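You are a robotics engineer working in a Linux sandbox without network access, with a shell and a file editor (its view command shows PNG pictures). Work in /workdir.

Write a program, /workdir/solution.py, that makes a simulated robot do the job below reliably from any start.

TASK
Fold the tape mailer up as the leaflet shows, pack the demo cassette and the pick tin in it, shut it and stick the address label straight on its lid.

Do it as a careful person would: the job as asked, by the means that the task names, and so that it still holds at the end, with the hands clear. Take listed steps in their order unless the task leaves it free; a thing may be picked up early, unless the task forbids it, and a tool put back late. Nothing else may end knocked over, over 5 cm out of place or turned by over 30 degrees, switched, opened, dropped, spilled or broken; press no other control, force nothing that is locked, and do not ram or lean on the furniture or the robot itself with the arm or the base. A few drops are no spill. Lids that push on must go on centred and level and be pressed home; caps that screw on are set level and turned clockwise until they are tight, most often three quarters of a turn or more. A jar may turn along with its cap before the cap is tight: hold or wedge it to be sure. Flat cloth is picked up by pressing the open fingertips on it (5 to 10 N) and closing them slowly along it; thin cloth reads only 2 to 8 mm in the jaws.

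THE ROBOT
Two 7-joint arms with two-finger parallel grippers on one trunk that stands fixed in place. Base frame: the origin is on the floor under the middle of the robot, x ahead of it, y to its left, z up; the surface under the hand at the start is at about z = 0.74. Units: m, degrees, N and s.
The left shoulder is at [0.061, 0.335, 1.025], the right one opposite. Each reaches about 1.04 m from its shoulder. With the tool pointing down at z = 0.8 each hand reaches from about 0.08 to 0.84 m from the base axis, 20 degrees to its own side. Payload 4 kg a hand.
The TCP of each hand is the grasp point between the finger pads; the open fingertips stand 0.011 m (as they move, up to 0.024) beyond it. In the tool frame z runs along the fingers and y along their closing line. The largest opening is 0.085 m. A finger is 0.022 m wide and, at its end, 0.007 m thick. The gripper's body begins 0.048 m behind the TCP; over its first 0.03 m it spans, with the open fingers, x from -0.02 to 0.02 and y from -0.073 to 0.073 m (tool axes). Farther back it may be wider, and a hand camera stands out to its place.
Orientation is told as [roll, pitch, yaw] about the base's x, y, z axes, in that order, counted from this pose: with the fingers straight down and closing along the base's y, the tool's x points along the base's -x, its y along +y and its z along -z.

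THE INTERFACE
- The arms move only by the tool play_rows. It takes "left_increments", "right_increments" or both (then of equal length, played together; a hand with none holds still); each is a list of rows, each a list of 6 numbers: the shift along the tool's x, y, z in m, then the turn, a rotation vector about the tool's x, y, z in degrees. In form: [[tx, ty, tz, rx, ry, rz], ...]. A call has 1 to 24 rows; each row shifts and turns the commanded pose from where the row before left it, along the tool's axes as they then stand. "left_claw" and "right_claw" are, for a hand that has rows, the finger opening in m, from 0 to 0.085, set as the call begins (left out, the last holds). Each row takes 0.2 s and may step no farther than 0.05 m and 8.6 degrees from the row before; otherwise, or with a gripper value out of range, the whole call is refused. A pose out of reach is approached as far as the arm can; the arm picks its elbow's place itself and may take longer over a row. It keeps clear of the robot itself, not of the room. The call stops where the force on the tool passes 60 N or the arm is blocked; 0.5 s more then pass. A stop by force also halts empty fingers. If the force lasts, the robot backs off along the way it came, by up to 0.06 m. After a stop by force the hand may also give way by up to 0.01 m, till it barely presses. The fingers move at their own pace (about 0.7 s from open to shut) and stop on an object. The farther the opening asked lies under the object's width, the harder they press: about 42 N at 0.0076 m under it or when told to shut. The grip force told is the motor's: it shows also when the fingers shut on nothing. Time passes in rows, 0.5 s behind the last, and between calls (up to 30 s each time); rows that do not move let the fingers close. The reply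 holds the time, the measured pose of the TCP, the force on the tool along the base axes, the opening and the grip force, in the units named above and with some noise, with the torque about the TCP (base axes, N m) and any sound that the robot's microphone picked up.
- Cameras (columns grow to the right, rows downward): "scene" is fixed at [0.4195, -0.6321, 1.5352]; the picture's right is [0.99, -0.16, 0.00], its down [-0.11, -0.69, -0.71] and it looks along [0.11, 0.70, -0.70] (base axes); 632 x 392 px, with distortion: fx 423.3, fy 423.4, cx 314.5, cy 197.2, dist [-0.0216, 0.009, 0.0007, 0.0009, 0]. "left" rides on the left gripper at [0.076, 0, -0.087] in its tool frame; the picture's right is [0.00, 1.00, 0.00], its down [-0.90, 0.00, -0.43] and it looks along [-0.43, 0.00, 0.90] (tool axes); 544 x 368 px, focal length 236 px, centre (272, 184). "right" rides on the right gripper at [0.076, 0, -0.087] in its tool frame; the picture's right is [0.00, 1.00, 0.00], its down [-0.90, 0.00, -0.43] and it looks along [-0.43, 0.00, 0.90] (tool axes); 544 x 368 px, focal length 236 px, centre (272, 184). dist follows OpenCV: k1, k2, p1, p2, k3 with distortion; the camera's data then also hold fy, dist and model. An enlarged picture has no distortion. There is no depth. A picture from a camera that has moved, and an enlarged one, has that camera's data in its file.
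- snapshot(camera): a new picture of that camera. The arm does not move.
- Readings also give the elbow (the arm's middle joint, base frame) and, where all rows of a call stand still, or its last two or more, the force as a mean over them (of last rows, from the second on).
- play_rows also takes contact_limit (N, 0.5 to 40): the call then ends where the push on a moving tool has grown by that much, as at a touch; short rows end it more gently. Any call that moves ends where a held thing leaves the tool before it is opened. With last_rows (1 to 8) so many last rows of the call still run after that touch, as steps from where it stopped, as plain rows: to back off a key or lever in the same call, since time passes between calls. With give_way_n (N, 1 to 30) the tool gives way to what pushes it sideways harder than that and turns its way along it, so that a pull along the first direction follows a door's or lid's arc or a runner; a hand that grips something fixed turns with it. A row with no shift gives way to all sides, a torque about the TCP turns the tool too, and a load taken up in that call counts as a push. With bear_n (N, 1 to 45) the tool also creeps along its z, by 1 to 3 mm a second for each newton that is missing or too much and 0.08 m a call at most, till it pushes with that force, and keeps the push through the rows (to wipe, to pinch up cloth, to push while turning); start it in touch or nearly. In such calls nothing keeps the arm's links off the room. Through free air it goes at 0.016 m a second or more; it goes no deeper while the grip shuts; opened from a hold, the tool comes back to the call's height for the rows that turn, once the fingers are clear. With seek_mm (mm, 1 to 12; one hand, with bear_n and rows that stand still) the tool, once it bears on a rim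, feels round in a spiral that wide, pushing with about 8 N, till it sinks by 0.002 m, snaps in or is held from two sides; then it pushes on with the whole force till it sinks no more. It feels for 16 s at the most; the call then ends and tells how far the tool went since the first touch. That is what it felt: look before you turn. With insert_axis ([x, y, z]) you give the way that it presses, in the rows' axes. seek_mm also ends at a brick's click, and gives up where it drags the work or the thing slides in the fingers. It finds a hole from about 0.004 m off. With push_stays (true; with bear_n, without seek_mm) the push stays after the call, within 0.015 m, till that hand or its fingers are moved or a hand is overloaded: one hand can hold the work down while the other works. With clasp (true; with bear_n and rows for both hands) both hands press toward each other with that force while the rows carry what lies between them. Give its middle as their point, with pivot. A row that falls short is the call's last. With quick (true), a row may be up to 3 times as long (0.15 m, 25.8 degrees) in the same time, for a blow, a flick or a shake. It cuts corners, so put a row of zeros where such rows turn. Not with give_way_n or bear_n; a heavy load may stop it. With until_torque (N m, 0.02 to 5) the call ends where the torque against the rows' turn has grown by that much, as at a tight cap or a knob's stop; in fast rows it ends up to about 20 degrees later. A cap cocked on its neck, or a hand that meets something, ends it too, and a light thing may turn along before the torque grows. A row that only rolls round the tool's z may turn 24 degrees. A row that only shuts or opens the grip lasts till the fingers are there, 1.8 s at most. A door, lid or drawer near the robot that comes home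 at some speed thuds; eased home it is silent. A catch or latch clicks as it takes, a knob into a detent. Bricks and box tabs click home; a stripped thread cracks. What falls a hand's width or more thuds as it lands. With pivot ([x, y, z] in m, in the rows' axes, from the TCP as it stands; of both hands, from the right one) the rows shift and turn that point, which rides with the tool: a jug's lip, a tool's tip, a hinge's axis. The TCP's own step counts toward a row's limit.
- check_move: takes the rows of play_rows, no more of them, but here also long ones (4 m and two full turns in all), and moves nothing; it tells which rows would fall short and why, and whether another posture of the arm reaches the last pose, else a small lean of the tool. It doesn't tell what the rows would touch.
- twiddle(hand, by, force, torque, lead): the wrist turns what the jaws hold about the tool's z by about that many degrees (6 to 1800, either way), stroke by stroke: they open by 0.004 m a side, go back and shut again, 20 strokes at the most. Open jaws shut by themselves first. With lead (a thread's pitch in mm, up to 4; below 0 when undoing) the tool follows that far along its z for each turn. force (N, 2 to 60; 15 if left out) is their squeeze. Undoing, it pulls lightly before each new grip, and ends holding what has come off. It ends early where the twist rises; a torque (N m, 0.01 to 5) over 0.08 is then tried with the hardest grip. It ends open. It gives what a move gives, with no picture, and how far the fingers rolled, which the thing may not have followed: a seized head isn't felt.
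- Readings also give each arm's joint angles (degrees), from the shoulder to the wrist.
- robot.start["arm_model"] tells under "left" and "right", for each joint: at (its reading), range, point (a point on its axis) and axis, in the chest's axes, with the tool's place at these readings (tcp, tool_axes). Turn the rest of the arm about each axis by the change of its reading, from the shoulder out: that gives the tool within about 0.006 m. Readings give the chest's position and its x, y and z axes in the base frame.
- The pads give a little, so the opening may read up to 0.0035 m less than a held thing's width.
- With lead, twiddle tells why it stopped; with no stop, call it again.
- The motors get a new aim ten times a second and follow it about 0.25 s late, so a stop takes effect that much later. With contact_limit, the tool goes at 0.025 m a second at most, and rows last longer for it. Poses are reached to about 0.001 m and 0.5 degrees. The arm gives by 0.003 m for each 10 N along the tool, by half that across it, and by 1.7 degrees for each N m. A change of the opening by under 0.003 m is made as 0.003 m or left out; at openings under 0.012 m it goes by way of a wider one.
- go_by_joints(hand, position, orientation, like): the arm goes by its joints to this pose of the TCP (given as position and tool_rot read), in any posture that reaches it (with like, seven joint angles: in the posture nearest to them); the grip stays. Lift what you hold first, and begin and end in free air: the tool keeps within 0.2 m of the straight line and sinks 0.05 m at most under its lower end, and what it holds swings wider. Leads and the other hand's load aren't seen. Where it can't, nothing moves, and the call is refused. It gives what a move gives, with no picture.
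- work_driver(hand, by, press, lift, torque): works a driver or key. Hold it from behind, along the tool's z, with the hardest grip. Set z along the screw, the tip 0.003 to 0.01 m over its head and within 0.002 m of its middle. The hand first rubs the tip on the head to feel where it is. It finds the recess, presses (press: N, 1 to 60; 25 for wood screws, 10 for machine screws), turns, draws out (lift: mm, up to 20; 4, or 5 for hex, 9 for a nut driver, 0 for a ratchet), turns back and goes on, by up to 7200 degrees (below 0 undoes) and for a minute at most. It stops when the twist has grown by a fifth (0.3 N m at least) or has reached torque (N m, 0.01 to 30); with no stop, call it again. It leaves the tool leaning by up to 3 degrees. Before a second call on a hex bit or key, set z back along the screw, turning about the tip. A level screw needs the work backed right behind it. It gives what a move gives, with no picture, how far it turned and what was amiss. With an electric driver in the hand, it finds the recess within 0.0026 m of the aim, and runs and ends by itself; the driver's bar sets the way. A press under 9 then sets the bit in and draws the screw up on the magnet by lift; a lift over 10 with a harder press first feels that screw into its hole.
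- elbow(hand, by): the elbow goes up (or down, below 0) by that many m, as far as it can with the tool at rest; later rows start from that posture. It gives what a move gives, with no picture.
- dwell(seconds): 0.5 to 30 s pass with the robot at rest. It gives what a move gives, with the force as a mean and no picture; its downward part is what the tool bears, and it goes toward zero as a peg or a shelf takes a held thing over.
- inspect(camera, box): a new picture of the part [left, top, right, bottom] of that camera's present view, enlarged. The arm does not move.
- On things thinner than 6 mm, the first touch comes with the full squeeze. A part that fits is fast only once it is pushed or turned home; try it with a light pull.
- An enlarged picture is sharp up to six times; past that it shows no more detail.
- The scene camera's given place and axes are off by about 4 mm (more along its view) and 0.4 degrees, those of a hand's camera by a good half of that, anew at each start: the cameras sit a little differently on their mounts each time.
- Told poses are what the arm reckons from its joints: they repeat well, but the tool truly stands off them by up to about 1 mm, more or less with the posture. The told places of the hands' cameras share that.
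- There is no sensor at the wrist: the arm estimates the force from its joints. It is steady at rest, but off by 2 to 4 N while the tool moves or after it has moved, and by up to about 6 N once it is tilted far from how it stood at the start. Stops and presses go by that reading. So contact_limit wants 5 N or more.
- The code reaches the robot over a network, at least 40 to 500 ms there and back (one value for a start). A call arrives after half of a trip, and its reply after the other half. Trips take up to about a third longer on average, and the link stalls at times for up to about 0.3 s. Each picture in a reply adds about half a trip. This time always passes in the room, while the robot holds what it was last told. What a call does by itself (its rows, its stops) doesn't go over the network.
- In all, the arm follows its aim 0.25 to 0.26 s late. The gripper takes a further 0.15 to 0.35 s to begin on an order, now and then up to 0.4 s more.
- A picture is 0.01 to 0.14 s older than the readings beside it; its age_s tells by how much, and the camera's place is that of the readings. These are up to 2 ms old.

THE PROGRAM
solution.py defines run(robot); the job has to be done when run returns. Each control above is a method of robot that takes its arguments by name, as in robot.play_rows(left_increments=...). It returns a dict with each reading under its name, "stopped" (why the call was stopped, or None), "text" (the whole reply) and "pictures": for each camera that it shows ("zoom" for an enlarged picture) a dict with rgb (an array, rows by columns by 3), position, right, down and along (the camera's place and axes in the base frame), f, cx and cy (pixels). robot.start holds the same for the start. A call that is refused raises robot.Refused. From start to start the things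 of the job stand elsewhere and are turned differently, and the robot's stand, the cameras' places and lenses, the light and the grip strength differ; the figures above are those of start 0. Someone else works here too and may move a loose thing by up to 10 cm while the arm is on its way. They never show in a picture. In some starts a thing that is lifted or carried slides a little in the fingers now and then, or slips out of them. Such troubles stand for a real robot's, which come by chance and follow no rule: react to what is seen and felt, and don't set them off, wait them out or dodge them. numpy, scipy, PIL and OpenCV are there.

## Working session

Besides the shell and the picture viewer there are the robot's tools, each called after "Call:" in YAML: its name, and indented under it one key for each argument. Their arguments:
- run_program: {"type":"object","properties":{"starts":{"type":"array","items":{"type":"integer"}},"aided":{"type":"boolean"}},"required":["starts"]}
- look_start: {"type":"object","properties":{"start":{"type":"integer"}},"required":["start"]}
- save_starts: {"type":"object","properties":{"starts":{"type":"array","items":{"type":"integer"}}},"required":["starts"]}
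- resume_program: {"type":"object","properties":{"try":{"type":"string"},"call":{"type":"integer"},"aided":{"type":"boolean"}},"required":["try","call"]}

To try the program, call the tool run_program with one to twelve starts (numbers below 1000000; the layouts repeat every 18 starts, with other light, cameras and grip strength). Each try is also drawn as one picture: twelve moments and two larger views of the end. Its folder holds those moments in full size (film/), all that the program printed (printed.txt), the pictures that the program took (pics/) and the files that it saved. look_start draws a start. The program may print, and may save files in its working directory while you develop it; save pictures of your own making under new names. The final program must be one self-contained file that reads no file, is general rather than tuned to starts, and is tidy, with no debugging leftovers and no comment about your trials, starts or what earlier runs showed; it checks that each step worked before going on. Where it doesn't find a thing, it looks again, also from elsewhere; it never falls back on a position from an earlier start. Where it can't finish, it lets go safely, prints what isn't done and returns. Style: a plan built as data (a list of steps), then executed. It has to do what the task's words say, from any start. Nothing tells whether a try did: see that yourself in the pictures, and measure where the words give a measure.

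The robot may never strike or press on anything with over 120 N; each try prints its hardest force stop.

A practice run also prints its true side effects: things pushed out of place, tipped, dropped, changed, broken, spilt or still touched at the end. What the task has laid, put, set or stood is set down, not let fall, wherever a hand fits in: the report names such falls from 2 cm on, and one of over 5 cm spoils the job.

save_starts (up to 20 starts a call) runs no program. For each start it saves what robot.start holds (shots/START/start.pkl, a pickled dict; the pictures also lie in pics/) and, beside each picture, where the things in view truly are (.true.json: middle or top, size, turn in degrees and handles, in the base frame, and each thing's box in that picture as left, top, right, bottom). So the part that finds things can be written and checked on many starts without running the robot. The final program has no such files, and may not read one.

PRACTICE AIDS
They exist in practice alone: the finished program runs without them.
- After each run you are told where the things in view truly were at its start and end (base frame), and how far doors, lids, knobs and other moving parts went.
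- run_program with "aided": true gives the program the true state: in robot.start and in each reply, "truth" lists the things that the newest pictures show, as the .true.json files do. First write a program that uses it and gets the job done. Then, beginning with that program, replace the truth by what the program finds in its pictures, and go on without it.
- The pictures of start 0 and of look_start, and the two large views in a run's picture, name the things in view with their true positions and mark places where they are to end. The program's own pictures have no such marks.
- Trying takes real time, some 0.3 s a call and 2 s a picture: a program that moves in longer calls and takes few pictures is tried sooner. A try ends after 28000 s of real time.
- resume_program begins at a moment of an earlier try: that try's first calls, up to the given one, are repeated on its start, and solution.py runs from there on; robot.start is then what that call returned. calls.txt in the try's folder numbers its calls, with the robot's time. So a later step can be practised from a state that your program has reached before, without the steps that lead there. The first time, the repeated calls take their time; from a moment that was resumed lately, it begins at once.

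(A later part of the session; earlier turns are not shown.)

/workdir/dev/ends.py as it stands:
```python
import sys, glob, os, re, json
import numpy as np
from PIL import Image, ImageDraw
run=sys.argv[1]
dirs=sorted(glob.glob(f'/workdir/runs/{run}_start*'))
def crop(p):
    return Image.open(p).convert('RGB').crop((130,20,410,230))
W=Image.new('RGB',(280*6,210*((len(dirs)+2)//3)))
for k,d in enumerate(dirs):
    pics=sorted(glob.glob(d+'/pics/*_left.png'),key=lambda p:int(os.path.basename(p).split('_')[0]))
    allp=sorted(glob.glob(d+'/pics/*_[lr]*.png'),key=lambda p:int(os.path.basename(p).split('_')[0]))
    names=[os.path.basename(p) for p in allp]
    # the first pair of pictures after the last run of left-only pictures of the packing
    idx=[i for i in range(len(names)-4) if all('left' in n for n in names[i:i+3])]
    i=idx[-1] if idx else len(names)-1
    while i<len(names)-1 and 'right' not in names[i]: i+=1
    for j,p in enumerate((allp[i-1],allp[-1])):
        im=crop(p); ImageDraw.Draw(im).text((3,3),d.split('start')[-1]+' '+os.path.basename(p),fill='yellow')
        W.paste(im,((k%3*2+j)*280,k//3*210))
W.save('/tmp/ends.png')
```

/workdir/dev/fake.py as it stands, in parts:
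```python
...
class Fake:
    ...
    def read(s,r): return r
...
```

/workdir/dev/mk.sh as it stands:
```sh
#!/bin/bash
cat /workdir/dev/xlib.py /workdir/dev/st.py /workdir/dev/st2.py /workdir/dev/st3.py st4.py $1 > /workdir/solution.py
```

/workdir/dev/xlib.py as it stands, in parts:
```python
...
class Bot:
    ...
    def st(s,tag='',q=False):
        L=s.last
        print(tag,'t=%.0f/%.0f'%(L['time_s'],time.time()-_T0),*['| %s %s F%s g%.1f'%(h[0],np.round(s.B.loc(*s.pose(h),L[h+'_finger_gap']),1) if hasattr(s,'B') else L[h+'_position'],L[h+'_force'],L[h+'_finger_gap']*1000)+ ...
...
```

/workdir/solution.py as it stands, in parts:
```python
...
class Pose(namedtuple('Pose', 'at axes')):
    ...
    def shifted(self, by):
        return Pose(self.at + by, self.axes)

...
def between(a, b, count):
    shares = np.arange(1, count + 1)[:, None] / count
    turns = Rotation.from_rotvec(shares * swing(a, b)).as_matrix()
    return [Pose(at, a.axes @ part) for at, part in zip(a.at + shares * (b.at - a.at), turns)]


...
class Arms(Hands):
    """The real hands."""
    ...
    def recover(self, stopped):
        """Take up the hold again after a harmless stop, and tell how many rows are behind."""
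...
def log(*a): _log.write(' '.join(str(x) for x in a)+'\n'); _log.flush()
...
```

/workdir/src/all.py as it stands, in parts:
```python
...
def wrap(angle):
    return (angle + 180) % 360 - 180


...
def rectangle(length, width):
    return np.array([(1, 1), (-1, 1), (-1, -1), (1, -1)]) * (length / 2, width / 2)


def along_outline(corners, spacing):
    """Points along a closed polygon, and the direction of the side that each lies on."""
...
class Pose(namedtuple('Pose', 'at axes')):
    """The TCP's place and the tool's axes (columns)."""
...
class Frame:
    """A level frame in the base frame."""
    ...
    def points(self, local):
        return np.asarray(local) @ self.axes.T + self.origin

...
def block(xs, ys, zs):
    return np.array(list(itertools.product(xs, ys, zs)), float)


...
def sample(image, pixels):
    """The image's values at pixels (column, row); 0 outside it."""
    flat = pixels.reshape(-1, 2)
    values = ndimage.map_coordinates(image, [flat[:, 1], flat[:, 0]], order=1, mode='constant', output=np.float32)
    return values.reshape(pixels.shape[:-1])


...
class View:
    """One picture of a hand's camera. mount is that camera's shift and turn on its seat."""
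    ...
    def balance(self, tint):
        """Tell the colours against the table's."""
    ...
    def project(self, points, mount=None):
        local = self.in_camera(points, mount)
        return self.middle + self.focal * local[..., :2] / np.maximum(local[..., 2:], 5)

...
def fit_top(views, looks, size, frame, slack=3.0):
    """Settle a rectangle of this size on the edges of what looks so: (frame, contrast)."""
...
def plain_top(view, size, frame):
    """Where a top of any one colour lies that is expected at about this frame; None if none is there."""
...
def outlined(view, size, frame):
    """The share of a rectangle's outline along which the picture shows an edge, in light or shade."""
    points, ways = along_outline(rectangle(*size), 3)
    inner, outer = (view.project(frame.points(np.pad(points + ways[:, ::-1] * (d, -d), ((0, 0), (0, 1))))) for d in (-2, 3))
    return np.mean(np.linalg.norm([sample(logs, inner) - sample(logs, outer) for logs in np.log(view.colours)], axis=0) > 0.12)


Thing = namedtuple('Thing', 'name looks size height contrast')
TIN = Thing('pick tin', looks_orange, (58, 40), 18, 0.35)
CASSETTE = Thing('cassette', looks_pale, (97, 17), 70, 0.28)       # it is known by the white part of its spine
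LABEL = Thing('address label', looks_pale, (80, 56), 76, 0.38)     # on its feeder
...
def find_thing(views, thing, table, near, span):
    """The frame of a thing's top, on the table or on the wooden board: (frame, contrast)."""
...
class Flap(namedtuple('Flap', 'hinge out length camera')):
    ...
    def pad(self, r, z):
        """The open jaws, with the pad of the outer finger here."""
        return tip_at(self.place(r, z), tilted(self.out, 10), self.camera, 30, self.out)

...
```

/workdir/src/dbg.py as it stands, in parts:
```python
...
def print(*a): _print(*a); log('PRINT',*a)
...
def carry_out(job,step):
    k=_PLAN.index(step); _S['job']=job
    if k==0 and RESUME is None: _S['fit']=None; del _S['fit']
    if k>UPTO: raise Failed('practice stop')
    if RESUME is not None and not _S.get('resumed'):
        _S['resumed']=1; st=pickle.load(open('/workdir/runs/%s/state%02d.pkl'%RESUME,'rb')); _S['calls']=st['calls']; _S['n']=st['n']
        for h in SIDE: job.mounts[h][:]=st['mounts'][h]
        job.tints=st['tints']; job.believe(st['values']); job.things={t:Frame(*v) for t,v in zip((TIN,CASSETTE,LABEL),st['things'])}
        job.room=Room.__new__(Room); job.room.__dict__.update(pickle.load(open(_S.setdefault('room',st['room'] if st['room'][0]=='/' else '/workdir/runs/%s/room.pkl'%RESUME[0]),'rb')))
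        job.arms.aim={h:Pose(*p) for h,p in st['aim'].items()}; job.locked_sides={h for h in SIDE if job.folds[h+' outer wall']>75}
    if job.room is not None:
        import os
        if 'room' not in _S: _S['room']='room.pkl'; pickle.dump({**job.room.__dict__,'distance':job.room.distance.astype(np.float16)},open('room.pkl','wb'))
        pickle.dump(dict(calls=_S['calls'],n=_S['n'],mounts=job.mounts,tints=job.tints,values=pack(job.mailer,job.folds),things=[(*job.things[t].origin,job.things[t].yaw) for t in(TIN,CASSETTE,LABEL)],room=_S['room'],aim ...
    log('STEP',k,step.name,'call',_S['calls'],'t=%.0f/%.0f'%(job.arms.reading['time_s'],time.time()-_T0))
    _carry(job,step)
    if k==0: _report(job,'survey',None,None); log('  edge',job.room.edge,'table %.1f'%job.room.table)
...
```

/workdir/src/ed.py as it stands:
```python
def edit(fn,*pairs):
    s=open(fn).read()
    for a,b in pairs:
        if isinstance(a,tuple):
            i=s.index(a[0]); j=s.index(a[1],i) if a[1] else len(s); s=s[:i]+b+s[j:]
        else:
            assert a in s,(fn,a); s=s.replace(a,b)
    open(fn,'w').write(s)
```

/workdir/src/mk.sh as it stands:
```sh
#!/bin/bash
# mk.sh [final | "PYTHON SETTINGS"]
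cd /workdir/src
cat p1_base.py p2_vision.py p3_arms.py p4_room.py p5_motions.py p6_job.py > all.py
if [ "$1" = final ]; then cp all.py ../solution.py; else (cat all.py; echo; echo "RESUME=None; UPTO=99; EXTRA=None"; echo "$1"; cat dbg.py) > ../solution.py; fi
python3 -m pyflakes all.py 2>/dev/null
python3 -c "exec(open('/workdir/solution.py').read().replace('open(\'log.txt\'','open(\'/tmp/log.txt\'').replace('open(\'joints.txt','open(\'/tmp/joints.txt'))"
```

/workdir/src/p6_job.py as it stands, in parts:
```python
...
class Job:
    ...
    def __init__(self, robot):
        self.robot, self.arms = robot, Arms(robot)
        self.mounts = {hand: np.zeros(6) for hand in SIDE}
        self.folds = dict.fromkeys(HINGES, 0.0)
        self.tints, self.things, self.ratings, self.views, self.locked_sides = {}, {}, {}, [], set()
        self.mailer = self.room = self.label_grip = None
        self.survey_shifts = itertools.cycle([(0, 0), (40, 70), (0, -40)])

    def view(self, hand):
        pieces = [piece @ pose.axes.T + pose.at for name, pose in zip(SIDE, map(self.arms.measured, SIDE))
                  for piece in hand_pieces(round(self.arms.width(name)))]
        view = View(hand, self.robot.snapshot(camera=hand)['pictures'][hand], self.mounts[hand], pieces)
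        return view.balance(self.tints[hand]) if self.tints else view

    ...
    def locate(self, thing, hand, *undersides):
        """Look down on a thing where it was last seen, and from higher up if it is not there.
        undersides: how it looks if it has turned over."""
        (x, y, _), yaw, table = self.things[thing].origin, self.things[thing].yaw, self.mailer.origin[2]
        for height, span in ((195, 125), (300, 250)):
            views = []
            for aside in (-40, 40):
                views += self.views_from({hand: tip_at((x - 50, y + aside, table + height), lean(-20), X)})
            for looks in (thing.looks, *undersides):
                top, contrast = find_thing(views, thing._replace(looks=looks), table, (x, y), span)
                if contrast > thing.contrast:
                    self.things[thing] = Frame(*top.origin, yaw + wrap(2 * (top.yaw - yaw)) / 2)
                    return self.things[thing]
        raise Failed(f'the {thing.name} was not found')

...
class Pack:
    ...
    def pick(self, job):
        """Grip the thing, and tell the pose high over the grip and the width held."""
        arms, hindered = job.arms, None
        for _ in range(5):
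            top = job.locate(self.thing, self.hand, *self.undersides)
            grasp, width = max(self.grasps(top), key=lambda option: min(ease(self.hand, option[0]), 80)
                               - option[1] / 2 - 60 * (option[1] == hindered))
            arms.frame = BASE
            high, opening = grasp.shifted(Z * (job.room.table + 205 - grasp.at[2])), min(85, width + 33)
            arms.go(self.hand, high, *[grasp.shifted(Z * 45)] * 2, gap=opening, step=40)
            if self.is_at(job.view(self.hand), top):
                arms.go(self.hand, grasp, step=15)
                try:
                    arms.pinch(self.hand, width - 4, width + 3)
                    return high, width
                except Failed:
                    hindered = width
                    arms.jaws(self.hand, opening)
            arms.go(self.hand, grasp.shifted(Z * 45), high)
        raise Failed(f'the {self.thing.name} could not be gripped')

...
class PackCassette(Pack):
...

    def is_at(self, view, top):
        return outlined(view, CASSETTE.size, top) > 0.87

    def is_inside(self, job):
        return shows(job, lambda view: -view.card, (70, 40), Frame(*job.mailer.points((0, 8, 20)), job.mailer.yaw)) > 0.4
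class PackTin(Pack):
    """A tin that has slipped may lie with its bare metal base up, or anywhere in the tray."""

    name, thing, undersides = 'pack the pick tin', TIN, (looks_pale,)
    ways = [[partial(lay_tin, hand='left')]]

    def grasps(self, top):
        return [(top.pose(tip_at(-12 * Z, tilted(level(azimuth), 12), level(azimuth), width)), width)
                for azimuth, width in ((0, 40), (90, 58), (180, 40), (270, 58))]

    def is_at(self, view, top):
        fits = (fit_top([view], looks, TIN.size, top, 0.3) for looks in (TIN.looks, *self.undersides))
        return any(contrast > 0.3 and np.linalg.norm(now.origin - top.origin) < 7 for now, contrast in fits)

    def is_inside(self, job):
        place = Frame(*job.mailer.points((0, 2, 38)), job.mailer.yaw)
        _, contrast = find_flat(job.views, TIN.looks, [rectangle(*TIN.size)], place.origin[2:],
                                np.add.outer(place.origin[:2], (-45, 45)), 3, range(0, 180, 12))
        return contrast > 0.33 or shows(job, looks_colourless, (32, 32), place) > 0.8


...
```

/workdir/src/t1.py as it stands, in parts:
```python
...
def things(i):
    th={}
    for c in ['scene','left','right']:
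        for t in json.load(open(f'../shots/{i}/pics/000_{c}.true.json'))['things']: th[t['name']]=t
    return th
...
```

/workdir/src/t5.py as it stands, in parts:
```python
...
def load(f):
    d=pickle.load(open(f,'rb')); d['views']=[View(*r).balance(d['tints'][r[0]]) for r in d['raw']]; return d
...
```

```bash
cd /workdir/src; python3 - <<'E'
s=open('dbg.py').read()
s=s.replace("job.arms.aim={h:Pose(*p) for h,p in st['aim'].items()};","job.arms.aim={h:Pose(*p) if np.linalg.norm(p[0]-job.arms.aim[h].at)<5 else job.arms.aim[h] for h,p in st['aim'].items()};")
open('dbg.py','w').write(s)
E
./mk.sh "RESUME=('114_start240',10); UPTO=10"; cd ..; python3 dev/ends.py 114
```

```text
(no output)
```

Call:
resume_program:
  try: "114_start240"
  call: 338

```text
start 240: the program ran to its end; ended at 610 s after 17 calls; force stops 0; side effects: none; picture: runs/115_start240/film.png
truly, at the start (base frame, m): tape mailer middle [0.624, 0.094, 0.742], turned -90.0 degrees; demo cassette middle [0.581, 0.36, 0.786], turned -95.0 degrees; tape mailer inside top [0.628, 0.094, 0.743], turned -90.0 degrees; pick tin middle [0.512, 0.366, 0.76], turned -95.0 degrees; address label middle [0.582, -0.218, 0.816], turned -81.0 degrees; order board middle [0.552, 0.363, 0.752], turned -95.0 degrees; tape mailer left inner wall middle [0.625, 0.266, 0.742], turned to 0.0 degrees (shut 90.0, open 0.0); tape mailer left front ear middle [0.549, 0.196, 0.742], turned to -0.0 degrees (shut 90.0, open 0.0); tape mailer left wall top middle [0.625, 0.236, 0.742], turned to -0.0 degrees (shut 90.0, open 0.0); tape mailer right front ear middle [0.548, -0.006, 0.742], turned to 0.0 degrees (shut 90.0, open 0.0); tape mailer left outer wall middle [0.625, 0.205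, 0.742], turned to -0.0 degrees (shut 90.0, open 0.0); tape mailer right wall top middle [0.622, -0.048, 0.742], turned to -0.0 degrees (shut 90.0, open 0.0); tape mailer right inner wall middle [0.622, -0.078, 0.742], turned to 0.0 degrees (shut 90.0, open 0.0); tape mailer right outer wall middle [0.623, -0.017, 0.742], turned to -0.0 degrees (shut 90.0, open 0.0); tape mailer front wall middle [0.547, 0.095, 0.742], turned to -0.0 degrees (shut 90.0, open 0.0); tape mailer left back ear middle [0.7, 0.195, 0.742], turned to -0.0 degrees (shut 90.0, open 0.0)
truly, at the end (base frame, m): tape mailer middle [0.496, 0.049, 0.741], turned 98.0 degrees; demo cassette middle [0.485, 0.05, 0.751], turned -82.0 degrees; tape mailer inside top [0.492, 0.048, 0.743], turned 98.0 degrees; pick tin middle [0.495, 0.047, 0.769], turned -171.0 degrees; address label middle [0.582, -0.218, 0.816], turned -81.0 degrees; tape mailer right lid wing middle [0.433, 0.133, 0.844], turned to 1.2 degrees (shut 90.0, open 0.0); tape mailer left lid wing middle [0.458, -0.049, 0.844], turned to 0.5 degrees (shut 90.0, open 0.0); tape mailer tuck flap middle [0.451, 0.042, 0.914], turned to 20.3 degrees (shut 90.0, open 0.0); tape mailer right wall top middle [0.485, 0.128, 0.796], turned to 91.2 degrees (shut 90.0, open 0.0); tape mailer left wall top middle [0.507, -0.031, 0.796], turned to 93.1 degrees (shut 90.0, open 0.0); tape mailer lid middle [0.445, 0.042, 0.844], turned to -1.3 degrees (shut 90.0, open 0.0); tape mailer right outer wall middle [0.484, 0.131, 0.769], turned to 89.5 degrees (shut 90.0, open 0.0); tape mailer left outer wall middle [0.507, -0.034, 0.769], turned to 89.5 degrees (shut 90.0, open 0.0); tape mailer right inner wall middle [0.485, 0.124, 0.77], turned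 to 88.0 degrees (shut 90.0, open 0.0); tape mailer left inner wall middle [0.506, -0.027, 0.769], turned to 86.1 degrees (shut 90.0, open 0.0); tape mailer left front ear middle [0.535, -0.027, 0.768], turned to 89.4 degrees (shut 90.0, open 0.0)
truly, parts that move: tape mailer left inner wall turns from 90 (shut) to 0 (open) degrees: 0 at the start, 0 to 138.3 on the way, 86.1 at the end; tape mailer left front ear turns from 90 (shut) to 0 (open) degrees: -0 at the start, -27.9 to 157.8 on the way, 89.4 at the end; tape mailer left wall top turns from 90 (shut) to 0 (open) degrees: -0 at the start, -0 to 94.7 on the way, 93.1 at the end; tape mailer right front ear turns from 90 (shut) to 0 (open) degrees: 0 at the start, -27.9 to 154.6 on the way, 89.4 at the end; tape mailer left outer wall turns from 90 (shut) to 0 (open) degrees: -0 at the start, -0.8 to 90.5 on the way, 89.5 at the end; tape mailer right wall top turns from 90 (shut) to 0 (open) degrees: -0 at the start, -0 to 94.9 on the way, 91.2 at the end; tape mailer right inner wall turns from 90 (shut) to 0 (open) degrees: 0 at the start, 0 to 137.6 on the way, 88 at the end; tape mailer right outer wall turns from 90 (shut) to 0 (open) degrees: -0 at the start, -0.2 to 90.4 on the way, 89.5 at the end
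Gave up (practice stop). Not done: turn the left wing in; turn the right wing in; bend the tuck flap; shut the lid; stick the label on
```

```bash
cd /workdir; cat runs/115_start240/log.txt | cut -c1-170; python3 - <<'E'
from PIL import Image, ImageDraw
import glob
ps=sorted(glob.glob('/workdir/runs/115_start240/pics/*.png'))[-6:]
im=Image.new('RGB',(544*3,368*2))
for k,n in enumerate(ps):
    p=Image.open(n).convert('RGB')
    ImageDraw.Draw(p).text((5,5),n[-14:],fill=(255,0,0))
    im.paste(p,(544*(k%3),368*(k//3)))
im.save('/tmp/m.png')
E
```

```text
STEP 10 pack the pick tin call 324 t=581/1124
  find#27 pick tin 0.03 [614.3 389.6 769.6] 92 
  find#28 pick tin 0.52 [432.7 360.  758.6] 108 
  top#29 0.01 [-10.8  -8.1  -0. ] 2.6
  top#30 0.46 [-0.1  1.1 -0.1] 0.5
   width left 40.0
   width left 40.0
  play c333 cost 0.04
   width left 40.0
  look#31 c341 q0.80 (497 47 98)  front=88/? back=90/?
  shows 0.99
PRINT Gave up (practice stop). Not done: turn the left wing in; turn the right wing in; bend the tuck flap; shut the lid; stick the label on
END call 341 real 1166
```

View /tmp/m.png

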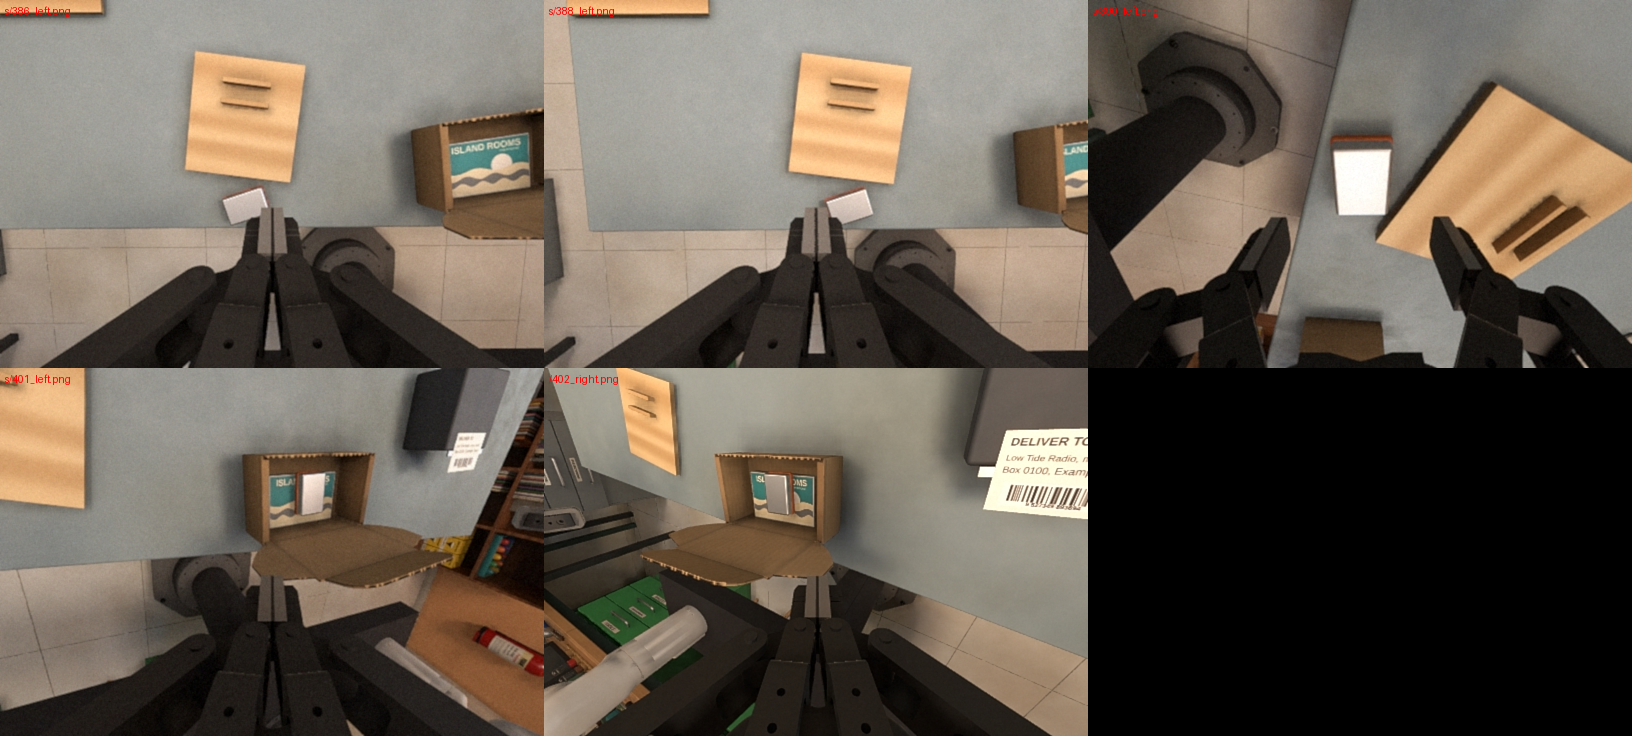

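View /tmp/ends.png

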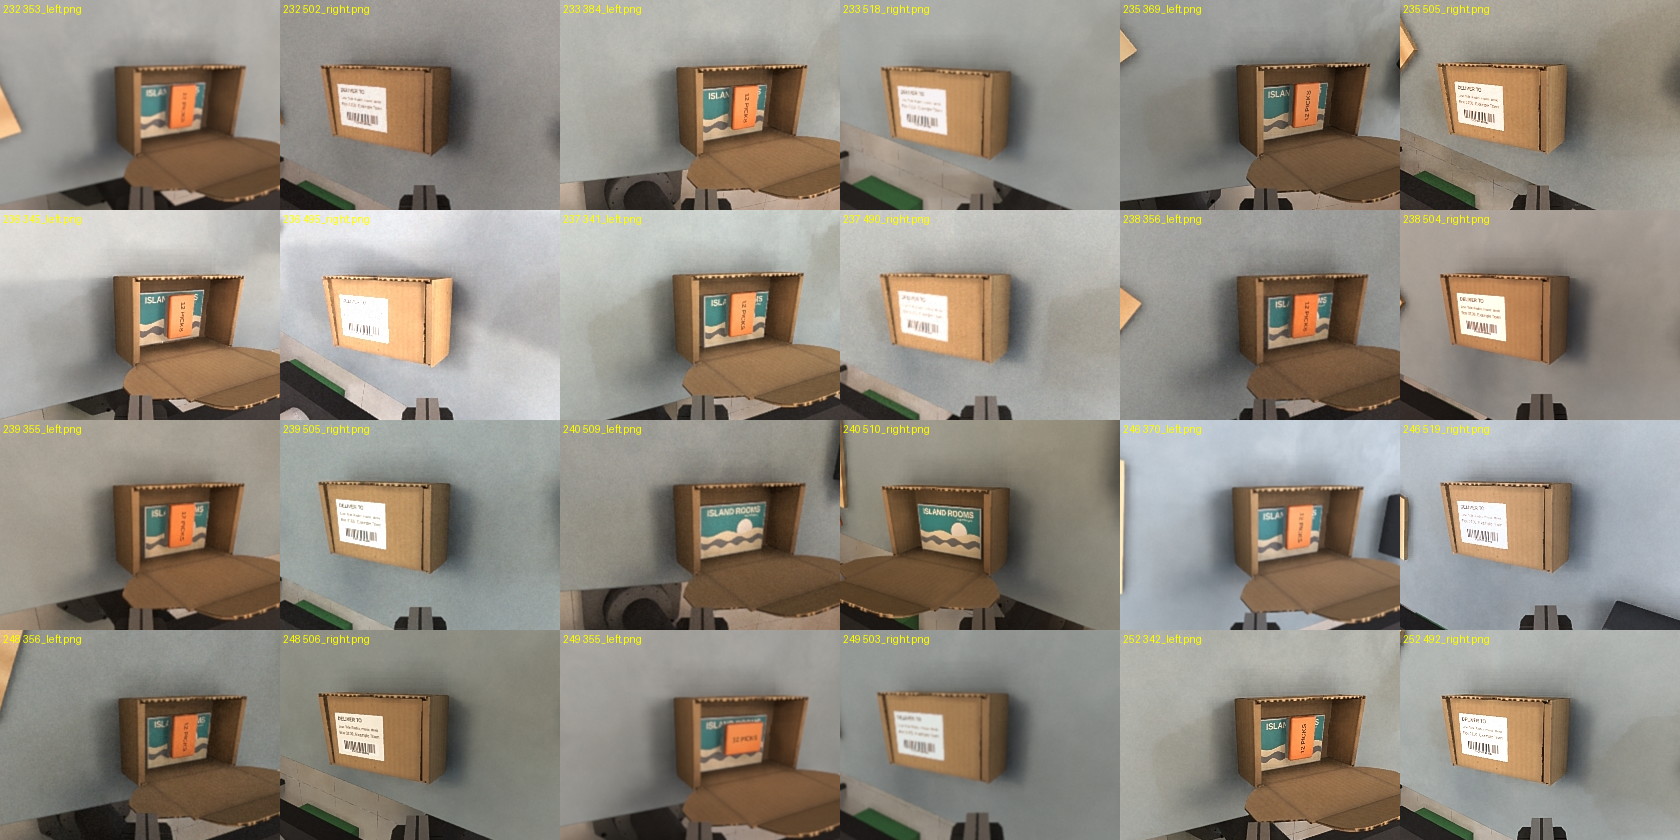

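```bash
cd /workdir/src; ./mk.sh "RESUME=('114_start240',10); UPTO=10"; cat >> ../solution.py <<'E'

_follow=Arms.follow
def _fl(s,paths,gaps,step):
    if s.carrying and not _S.get('let') and sys._getframe(3).f_code.co_name=='lay_tin':
        _S['let']=1; h='left'; a=s.aim[h]; b=paths[h][0]
        p=between(a,b,10)[6]; p=Pose(np.r_[p.at[:2],790.],p.axes)
        _follow(s,{h:[between(a,b,10)[6],p]},{},step); _follow(s,{h:[p]},{h:60},step); _follow(s,{h:[p.shifted(Z*50)]},{},step); _follow(s,{h:[p.shifted(Z*50)]},{h:0},step)
        log('  INJECT at',p.at)
        s.recover('stopped in row 5 (left hand): the held thing left the tool')
    return _follow(s,paths,gaps,step)
Arms.follow=_fl
E
```

```text
(no output)
```

Call:
resume_program:
  try: "114_start240"
  call: 338

```text
start 240: the program ran to its end; ended at 720 s after 99 calls; force stops 0; side effects: none; picture: runs/116_start240/film.png
truly, at the start (base frame, m): tape mailer middle [0.624, 0.094, 0.742], turned -90.0 degrees; demo cassette middle [0.581, 0.36, 0.786], turned -95.0 degrees; tape mailer inside top [0.628, 0.094, 0.743], turned -90.0 degrees; pick tin middle [0.512, 0.366, 0.76], turned -95.0 degrees; address label middle [0.582, -0.218, 0.816], turned -81.0 degrees; order board middle [0.552, 0.363, 0.752], turned -95.0 degrees; tape mailer left inner wall middle [0.625, 0.266, 0.742], turned to 0.0 degrees (shut 90.0, open 0.0); tape mailer left front ear middle [0.549, 0.196, 0.742], turned to -0.0 degrees (shut 90.0, open 0.0); tape mailer left wall top middle [0.625, 0.236, 0.742], turned to -0.0 degrees (shut 90.0, open 0.0); tape mailer right front ear middle [0.548, -0.006, 0.742], turned to 0.0 degrees (shut 90.0, open 0.0); tape mailer left outer wall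 middle [0.625, 0.205, 0.742], turned to -0.0 degrees (shut 90.0, open 0.0); tape mailer right wall top middle [0.622, -0.048, 0.742], turned to -0.0 degrees (shut 90.0, open 0.0); tape mailer right inner wall middle [0.622, -0.078, 0.742], turned to 0.0 degrees (shut 90.0, open 0.0); tape mailer right outer wall middle [0.623, -0.017, 0.742], turned to -0.0 degrees (shut 90.0, open 0.0); tape mailer front wall middle [0.547, 0.095, 0.742], turned to -0.0 degrees (shut 90.0, open 0.0); tape mailer left back ear middle [0.7, 0.195, 0.742], turned to -0.0 degrees (shut 90.0, open 0.0)
truly, at the end (base frame, m): tape mailer middle [0.496, 0.049, 0.741], turned 98.0 degrees; demo cassette middle [0.485, 0.05, 0.751], turned -82.0 degrees; tape mailer inside top [0.492, 0.048, 0.743], turned 98.0 degrees; pick tin middle [0.489, 0.26, 0.749], turned -150.0 degrees; address label middle [0.582, -0.218, 0.816], turned -81.0 degrees; tape mailer right lid wing middle [0.433, 0.133, 0.844], turned to 1.2 degrees (shut 90.0, open 0.0); tape mailer left lid wing middle [0.458, -0.049, 0.844], turned to 0.5 degrees (shut 90.0, open 0.0); tape mailer tuck flap middle [0.451, 0.042, 0.914], turned to 20.3 degrees (shut 90.0, open 0.0); tape mailer right wall top middle [0.485, 0.128, 0.796], turned to 91.2 degrees (shut 90.0, open 0.0); tape mailer left wall top middle [0.507, -0.031, 0.796], turned to 93.1 degrees (shut 90.0, open 0.0); tape mailer lid middle [0.445, 0.042, 0.844], turned to -1.3 degrees (shut 90.0, open 0.0); tape mailer right outer wall middle [0.484, 0.131, 0.769], turned to 89.5 degrees (shut 90.0, open 0.0); tape mailer left outer wall middle [0.507, -0.034, 0.769], turned to 89.5 degrees (shut 90.0, open 0.0); tape mailer right inner wall middle [0.485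, 0.124, 0.77], turned to 88.0 degrees (shut 90.0, open 0.0); tape mailer left inner wall middle [0.506, -0.027, 0.769], turned to 86.1 degrees (shut 90.0, open 0.0); tape mailer left front ear middle [0.535, -0.027, 0.768], turned to 89.4 degrees (shut 90.0, open 0.0)
truly, parts that move: tape mailer left inner wall turns from 90 (shut) to 0 (open) degrees: 0 at the start, 0 to 86.1 on the way, 86.1 at the end; tape mailer left front ear turns from 90 (shut) to 0 (open) degrees: -0 at the start, -0 to 89.4 on the way, 89.4 at the end; tape mailer left wall top turns from 90 (shut) to 0 (open) degrees: -0 at the start, -0 to 93.1 on the way, 93.1 at the end; tape mailer right front ear turns from 90 (shut) to 0 (open) degrees: 0 at the start, 0 to 0 on the way, 0 at the end; tape mailer left outer wall turns from 90 (shut) to 0 (open) degrees: -0 at the start, -0 to 89.5 on the way, 89.5 at the end; tape mailer right wall top turns from 90 (shut) to 0 (open) degrees: -0 at the start, -0 to 91.2 on the way, 91.2 at the end; tape mailer right inner wall turns from 90 (shut) to 0 (open) degrees: 0 at the start, 0 to 88 on the way, 88 at the end; tape mailer right outer wall turns from 90 (shut) to 0 (open) degrees: -0 at the start, -0 to 89.5 on the way, 89.5 at the end
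pack the pick tin: stopped in row 5 (left hand): the held thing left the tool
pack the pick tin: the pick tin could not be gripped
pack the pick tin: the pick tin could not be gripped
Gave up (it did not work in 3 attempts). Not done: pack the pick tin; turn the left wing in; turn the right wing in; bend the tuck flap; shut the lid; stick the label on
```

```bash
cd /workdir; cat runs/116_start240/log.txt | cut -c1-170
```

```text
STEP 10 pack the pick tin call 324 t=581/2
  find#27 pick tin 0.15 [527.2 394.9 769.6] 80 
  find#28 pick tin 0.52 [432.8 360.  758.6] 107 
  top#29 0.01 [-5.7 -9.6 -0. ] -2.0
  top#30 0.45 [-0.3  1.1 -0.1] 1.2
   width left 40.0
   width left 40.0
  play c333 cost 0.04
  INJECT at [494.6 265.3 790. ]
PRINT pack the pick tin: stopped in row 5 (left hand): the held thing left the tool
  look#31 c343 q0.78 (497 47 98)  front=88/? back=90/?
  shows 0.34
  find#32 pick tin 0.11 [577.9 351.8 769.6] 83 
  find#33 pick tin 0.41 [486.9 258.6 758.6] 29 
  top#34 0.00 [-1.9 -0.3 -0. ] 2.1
  top#35 0.04 [ 1.6 -1.  -0. ] 0.3
  find#36 pick tin 0.14 [577.7 350.5 769.6] 83 
  find#37 pick tin 0.41 [487.3 258.7 758.6] 29 
  top#38 0.00 [-2.6  0.8  0. ] 1.7
  top#39 0.05 [ 3.3 -3.1  0. ] -0.2
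  find#40 pick tin 0.14 [577.7 351.2 769.6] 83 
  find#41 pick tin 0.41 [493.8 259.  758.6] 31 
  top#42 0.19 [ 5.3  1.3 -0. ] 0.0
  top#43 0.05 [-1.8 -3.7 -0. ] 6.8
  find#44 pick tin 0.11 [577.9 350.7 769.6] 83 
  find#45 pick tin 0.41 [493.5 259.2 758.6] 29 
  top#46 0.19 [ 5.2  0.1 -0. ] 1.4
  top#47 0.06 [-2.1 -1.6  0. ] 2.6
  find#48 pick tin 0.04 [613.  382.6 769.6] 92 
  find#49 pick tin 0.41 [487.  258.3 758.6] 30 
  top#50 0.00 [-2.   0.4  0. ] 1.6
  top#51 0.04 [ 2. -4.  0.] 0.8
PRINT pack the pick tin: the pick tin could not be gripped
  look#52 c383 q0.81 (497 48 98)  front=88/? back=90/?
  shows 0.33
  find#53 pick tin 0.13 [577.5 350.4 769.6] 83 
  find#54 pick tin 0.41 [487.2 258.3 758.6] 29 
  top#55 0.00 [-0.4 -0.5  0. ] 2.9
  top#56 0.04 [ 2.1 -0.7 -0. ] 0.5
  find#57 pick tin 0.10 [600.  379.5 769.6] 96 
  find#58 pick tin 0.41 [492.1 262.  758.6] 30 
  top#59 0.19 [ 5.1  0.5 -0. ] 0.1
  top#60 0.04 [-2.  -4.2  0. ] -0.0
  find#61 pick tin 0.14 [577.8 351.  769.6] 83 
  find#62 pick tin 0.41 [493.5 259.3 758.6] 30 
  top#63 0.18 [ 5.2  2.4 -0. ] 0.7
  top#64 0.05 [-1.8 -4.2 -0. ] 7.4
  find#65 pick tin 0.12 [577.9 350.5 769.6] 83 
  find#66 pick tin 0.41 [487.1 258.6 758.5] 30 
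  top#67 0.00 [-2.   0.2  0. ] 3.4
  top#68 0.03 [ 1.8  1.9 -0. ] -0.0
  find#69 pick tin 0.14 [577.7 351.5 769.6] 83 
  find#70 pick tin 0.41 [487.9 257.6 758.6] 29 
  top#71 0.00 [-3.1  1.4 -0. ] 4.1
  top#72 0.05 [ 3.2 -1.8 -0. ] -0.2
PRINT pack the pick tin: the pick tin could not be gripped
  look#73 c423 q0.83 (497 47 98)  front=88/? back=90/?
  shows 0.34
PRINT Gave up (it did not work in 3 attempts). Not done: pack the pick tin; turn the left wing in; turn the right wing in; bend the tuck flap; shut the lid; stick the lab
END call 423 real 209
```

```bash
cd /workdir; python3 - <<'E'
from PIL import Image, ImageDraw
import pickle
im=Image.new('RGB',(544*3,368*2))
ps=[r[1]['rgb'] for n in ('find033','top035','top043','top030') for r in pickle.load(open(f'/workdir/runs/116_start240/{n}.pkl','rb'))['raw']]
for k,p in enumerate(ps): im.paste(Image.fromarray(p),(544*(k%3),368*(k//3)))
im.save('/tmp/m.png')
E
cd src; cat > t39.py <<'E'
import sys,pickle,glob,re,types
exec(open('/workdir/src/all.py').read())
for n in ('top030','top035','top039','top043','top047'):
    d=pickle.load(open(f'/workdir/runs/116_start240/{n}.pkl','rb')); v,=[View(*r).balance(d['tints'][r[0]]) for r in d['raw']]
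    f=Frame(*d['frame']); px=v.project(f.points(block(np.linspace(-22,22,7),np.linspace(-14,14,5),[0])))
    ring=v.project(f.points(np.pad(along_outline(rectangle(80,62),4)[0],((0,0),(0,1)))))
    pt=plain_top(v,TIN.size,f); 
    print(n,'pale %.2f ring %.2f warm %.2f'%(np.median(sample(v.pale,px)),np.median(sample(v.pale,ring)),np.median(sample(v.warm,px))),'outl %.2f %.2f'%(outlined(v,TIN.size,f),outlined(v,(55,37),f)),pt and (pt.origin-f.origin).round(1))
E
python3 t39.py
```

```text
top030 pale 1.91 ring 0.85 warm -0.09 outl 0.84 0.97 None
top035 pale 0.73 ring 0.77 warm 0.24 outl 0.69 0.77 [ 1.3 -3.4 -0. ]
top039 pale 0.75 ring 0.77 warm 0.24 outl 0.73 0.63 None
top043 pale 0.80 ring 0.76 warm 0.23 outl 0.75 0.65 None
top047 pale 0.79 ring 0.77 warm 0.24 outl 0.80 0.70 None
```

View /tmp/m.png

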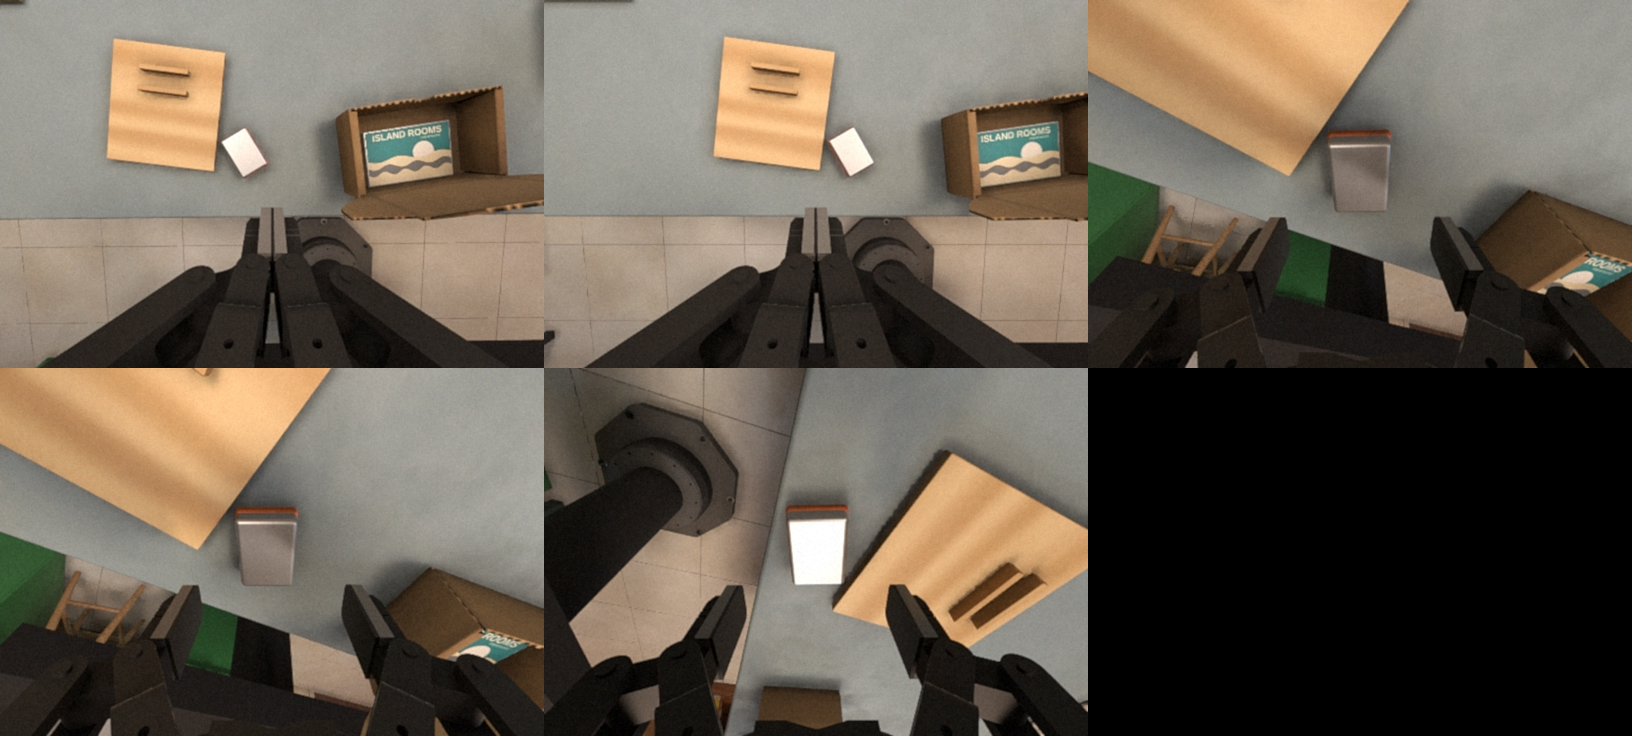

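```bash
cd /workdir/src; cat > /tmp/e.py <<'E'
from ed import edit
edit('p2_vision.py',
("""CASSETTE = Thing(""","""TIN_BASE = Thing('pick tin', looks_pale, (53, 35), 18, 0.45)       # bare metal, seen if the tin has turned over
CASSETTE = Thing("""))
edit('p6_job.py',
("""        undersides: how it looks if it has turned over.\"\"\"""","""        undersides: what shows of it if it has turned over.\"\"\""""),
("""            for looks in (thing.looks, *undersides):
                top, contrast = find_thing(views, thing._replace(looks=looks), table, (x, y), span)
                if contrast > thing.contrast:
""","""            for face in (thing, *undersides):
                top, contrast = find_thing(views, face, table, (x, y), span)
                if contrast > face.contrast:
"""),
("""TIN, (looks_pale,)""","""TIN, (TIN_BASE,)"""),
("""        fits = (fit_top([view], looks, TIN.size, top, 0.3) for looks in (TIN.looks, *self.undersides))
        return any(contrast > 0.3 and np.linalg.norm(now.origin - top.origin) < 7 for now, contrast in fits)
""","""        now, contrast = fit_top([view], TIN.looks, TIN.size, top, 0.3)
        return np.linalg.norm(now.origin - top.origin) < 7 if contrast > 0.3 else outlined(view, TIN.size, top) > 0.6
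"""))
E
PYTHONPATH=. python3 /tmp/e.py; ./mk.sh final; cat > t40.py <<'E'
import sys,pickle,glob,re,types
exec(open('/workdir/src/all.py').read())
def load(p):
    d=pickle.load(open('/workdir/runs/'+p+'.pkl','rb')); return d,[View(*r).balance(d['tints'][r[0]]) for r in d['raw']]
for f,t in (('116_start240/find028','116_start240/top030'),('116_start240/find033','116_start240/top035'),('116_start240/find041','116_start240/top043'),('116_start240/find066','116_start240/top068'),('114_start240/find031',None),('102_start138/find026',None),('102_start138/find032',None),('114_start236/find002',None)):
    d,vs=load(f); top,c=find_thing(vs,TIN_BASE,d['table'],d['near'],d['span']); out='%s %.2f %s %.0f'%(f,c,top.origin.round(1),top.yaw)
    if t:
        v,=load(t)[1]; out+=' outl %.2f is_at %s'%(outlined(v,TIN.size,top),PackTin().is_at(v,top))
    print(out)
# an upright tin that is not where it is expected
worst=[]
for p in sorted(glob.glob('/workdir/runs/114_start2[3-5]*/top*.pkl')):
    d=pickle.load(open(p,'rb'))
    if tuple(d['size'])!=TIN.size or 'start240' in p: continue
    v,=load(p[14:-4])[1]; fr=Frame(*d['frame'])
    print(p[14:],PackTin().is_at(v,fr),[int(PackTin().is_at(v,Frame(*fr.points((dx,dy,0)),fr.yaw))) for dx,dy in((15,0),(0,15),(-25,0),(0,-25),(30,0),(0,30),(40,30),(-60,0),(0,60),(0,-60))])
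E
python3 t40.py
```

```text
116_start240/find028 0.65 [436.2 358.1 758.5] 108 outl 0.69 is_at True
116_start240/find033 0.86 [490.3 258.7 758.6] 31 outl 0.73 is_at True
116_start240/find041 0.86 [490.3 259.  758.6] 31 outl 0.59 is_at False
116_start240/find066 0.86 [490.5 258.9 758.6] 31 outl 0.69 is_at True
114_start240/find031 0.68 [436.6 358.2 758.6] 108
102_start138/find026 0.32 [394.9 334.2 759. ] 99
102_start138/find032 0.34 [392.1 328.4 759. ] 169
114_start236/find002 0.24 [588.8 466.  768.5] 127
114_start232/top026.pkl True [0, 0, 0, 0, 0, 0, 0, 0, 0, 0]
114_start233/top029.pkl True [0, 0, 0, 0, 0, 0, 0, 0, 0, 0]
114_start235/top027.pkl True [0, 0, 0, 0, 0, 0, 0, 0, 0, 0]
114_start236/top026.pkl True [0, 0, 0, 0, 0, 0, 0, 0, 0, 0]
114_start237/top025.pkl True [0, 0, 0, 1, 0, 0, 0, 0, 0, 0]
114_start238/top026.pkl True [0, 0, 0, 0, 0, 0, 0, 0, 0, 0]
114_start239/top026.pkl True [0, 0, 0, 0, 0, 0, 0, 0, 0, 0]
114_start246/top028.pkl True [0, 0, 0, 0, 0, 0, 0, 0, 0, 0]
114_start248/top026.pkl True [0, 0, 0, 0, 0, 0, 0, 0, 0, 0]
114_start249/top026.pkl True [0, 0, 0, 0, 0, 0, 0, 0, 0, 0]
114_start249/top028.pkl True [0, 1, 0, 0, 0, 0, 0, 0, 0, 0]
114_start252/top025.pkl True [0, 0, 0, 0, 0, 0, 0, 0, 0, 0]
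```

```bash
cd /workdir/src; cat > /tmp/e.py <<'E'
from ed import edit
edit('p6_job.py',
("""        self.mailer = self.room = self.label_grip = None
""","""        self.mailer = self.room = self.label_grip = self.face_seen = None
"""),
("""                    self.things[thing] = Frame(*top.origin, yaw + wrap(2 * (top.yaw - yaw)) / 2)
""","""                    self.things[thing], self.face_seen = Frame(*top.origin, yaw + wrap(2 * (top.yaw - yaw)) / 2), face
"""),
("""self.is_at(job.view(self.hand), top):""","""self.is_at(job.view(self.hand), job.face_seen, top):"""),
("""    def is_at(self, view, top):
        return outlined(view, CASSETTE.size, top) > 0.87
""","""    def is_at(self, view, face, top):
        return outlined(view, face.size, top) > 0.87
"""),
("""    def is_at(self, view, top):
        now, contrast = fit_top([view], TIN.looks, TIN.size, top, 0.3)
        return np.linalg.norm(now.origin - top.origin) < 7 if contrast > 0.3 else outlined(view, TIN.size, top) > 0.6
""","""    def is_at(self, view, face, top):
        if face is TIN_BASE:
            return outlined(view, face.size, top) > 0.5
        now, contrast = fit_top([view], face.looks, face.size, top, 0.3)
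        return contrast > 0.3 and np.linalg.norm(now.origin - top.origin) < 7
"""))
E
PYTHONPATH=. python3 /tmp/e.py; ./mk.sh final; sed -i 's/outlined(v,TIN.size,top),PackTin().is_at(v,top)/outlined(v,TIN_BASE.size,top),PackTin().is_at(v,TIN_BASE,top)/; s/is_at(v,fr)/is_at(v,TIN,fr)/; s/is_at(v,Frame/is_at(v,TIN,Frame/' t40.py; python3 t40.py; grep -n "is_at\|face_seen" all.py; cp all.py ../dev/all_117.py; cmp all.py ../solution.py; tail -5 ../solution.py; awk 'length>140' all.py | wc -l
```

```text
116_start240/find028 0.65 [436.2 358.1 758.5] 108 outl 1.00 is_at True
116_start240/find033 0.86 [490.3 258.7 758.6] 31 outl 0.82 is_at True
116_start240/find041 0.86 [490.3 259.  758.6] 31 outl 0.93 is_at True
116_start240/find066 0.86 [490.5 258.9 758.6] 31 outl 0.88 is_at True
114_start240/find031 0.68 [436.6 358.2 758.6] 108
102_start138/find026 0.32 [394.9 334.2 759. ] 99
102_start138/find032 0.34 [392.1 328.4 759. ] 169
114_start236/find002 0.24 [588.8 466.  768.5] 127
114_start232/top026.pkl True [0, 0, 0, 0, 0, 0, 0, 0, 0, 0]
114_start233/top029.pkl True [0, 0, 0, 0, 0, 0, 0, 0, 0, 0]
114_start235/top027.pkl True [0, 0, 0, 0, 0, 0, 0, 0, 0, 0]
114_start236/top026.pkl True [0, 0, 0, 0, 0, 0, 0, 0, 0, 0]
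114_start237/top025.pkl True [0, 0, 0, 0, 0, 0, 0, 0, 0, 0]
114_start238/top026.pkl True [0, 0, 0, 0, 0, 0, 0, 0, 0, 0]
114_start239/top026.pkl True [0, 0, 0, 0, 0, 0, 0, 0, 0, 0]
114_start246/top028.pkl True [0, 0, 0, 0, 0, 0, 0, 0, 0, 0]
114_start248/top026.pkl True [0, 0, 0, 0, 0, 0, 0, 0, 0, 0]
114_start249/top026.pkl True [0, 0, 0, 0, 0, 0, 0, 0, 0, 0]
114_start249/top028.pkl True [0, 1, 0, 0, 0, 0, 0, 0, 0, 0]
114_start252/top025.pkl True [0, 0, 0, 0, 0, 0, 0, 0, 0, 0]
1419:        self.mailer = self.room = self.label_grip = self.face_seen = None
1489:                    self.things[thing], self.face_seen = Frame(*top.origin, yaw + wrap(2 * (top.yaw - yaw)) / 2), face
1700:            if self.is_at(job.view(self.hand), job.face_seen, top):
1746:    def is_at(self, view, face, top):
1763:    def is_at(self, view, face, top):
                job.withdraw(all_hands=True)
            print(f'Gave up ({trouble}). Not done:', '; '.join(left.name for left in PLAN[k:]))
            return
    sprung = [hinge for hinge in ('lid', 'left outer wall', 'right outer wall') if job.folds[hinge] < 78]
    print(f'Not done, for it sprang open again: {", ".join(sprung)}' if sprung else 'The mailer is folded, packed, shut and labelled.')
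2
```

```bash
cd /workdir/src; sed -i 's/return outlined(view, face.size, top) > 0.5$/return outlined(view, face.size, top) > 0.65/' p6_job.py; ./mk.sh final; cp all.py ../dev/all_117.py; grep -n "face.size, top) >" ../solution.py
```

```text
1747:        return outlined(view, face.size, top) > 0.87
1765:            return outlined(view, face.size, top) > 0.65
```

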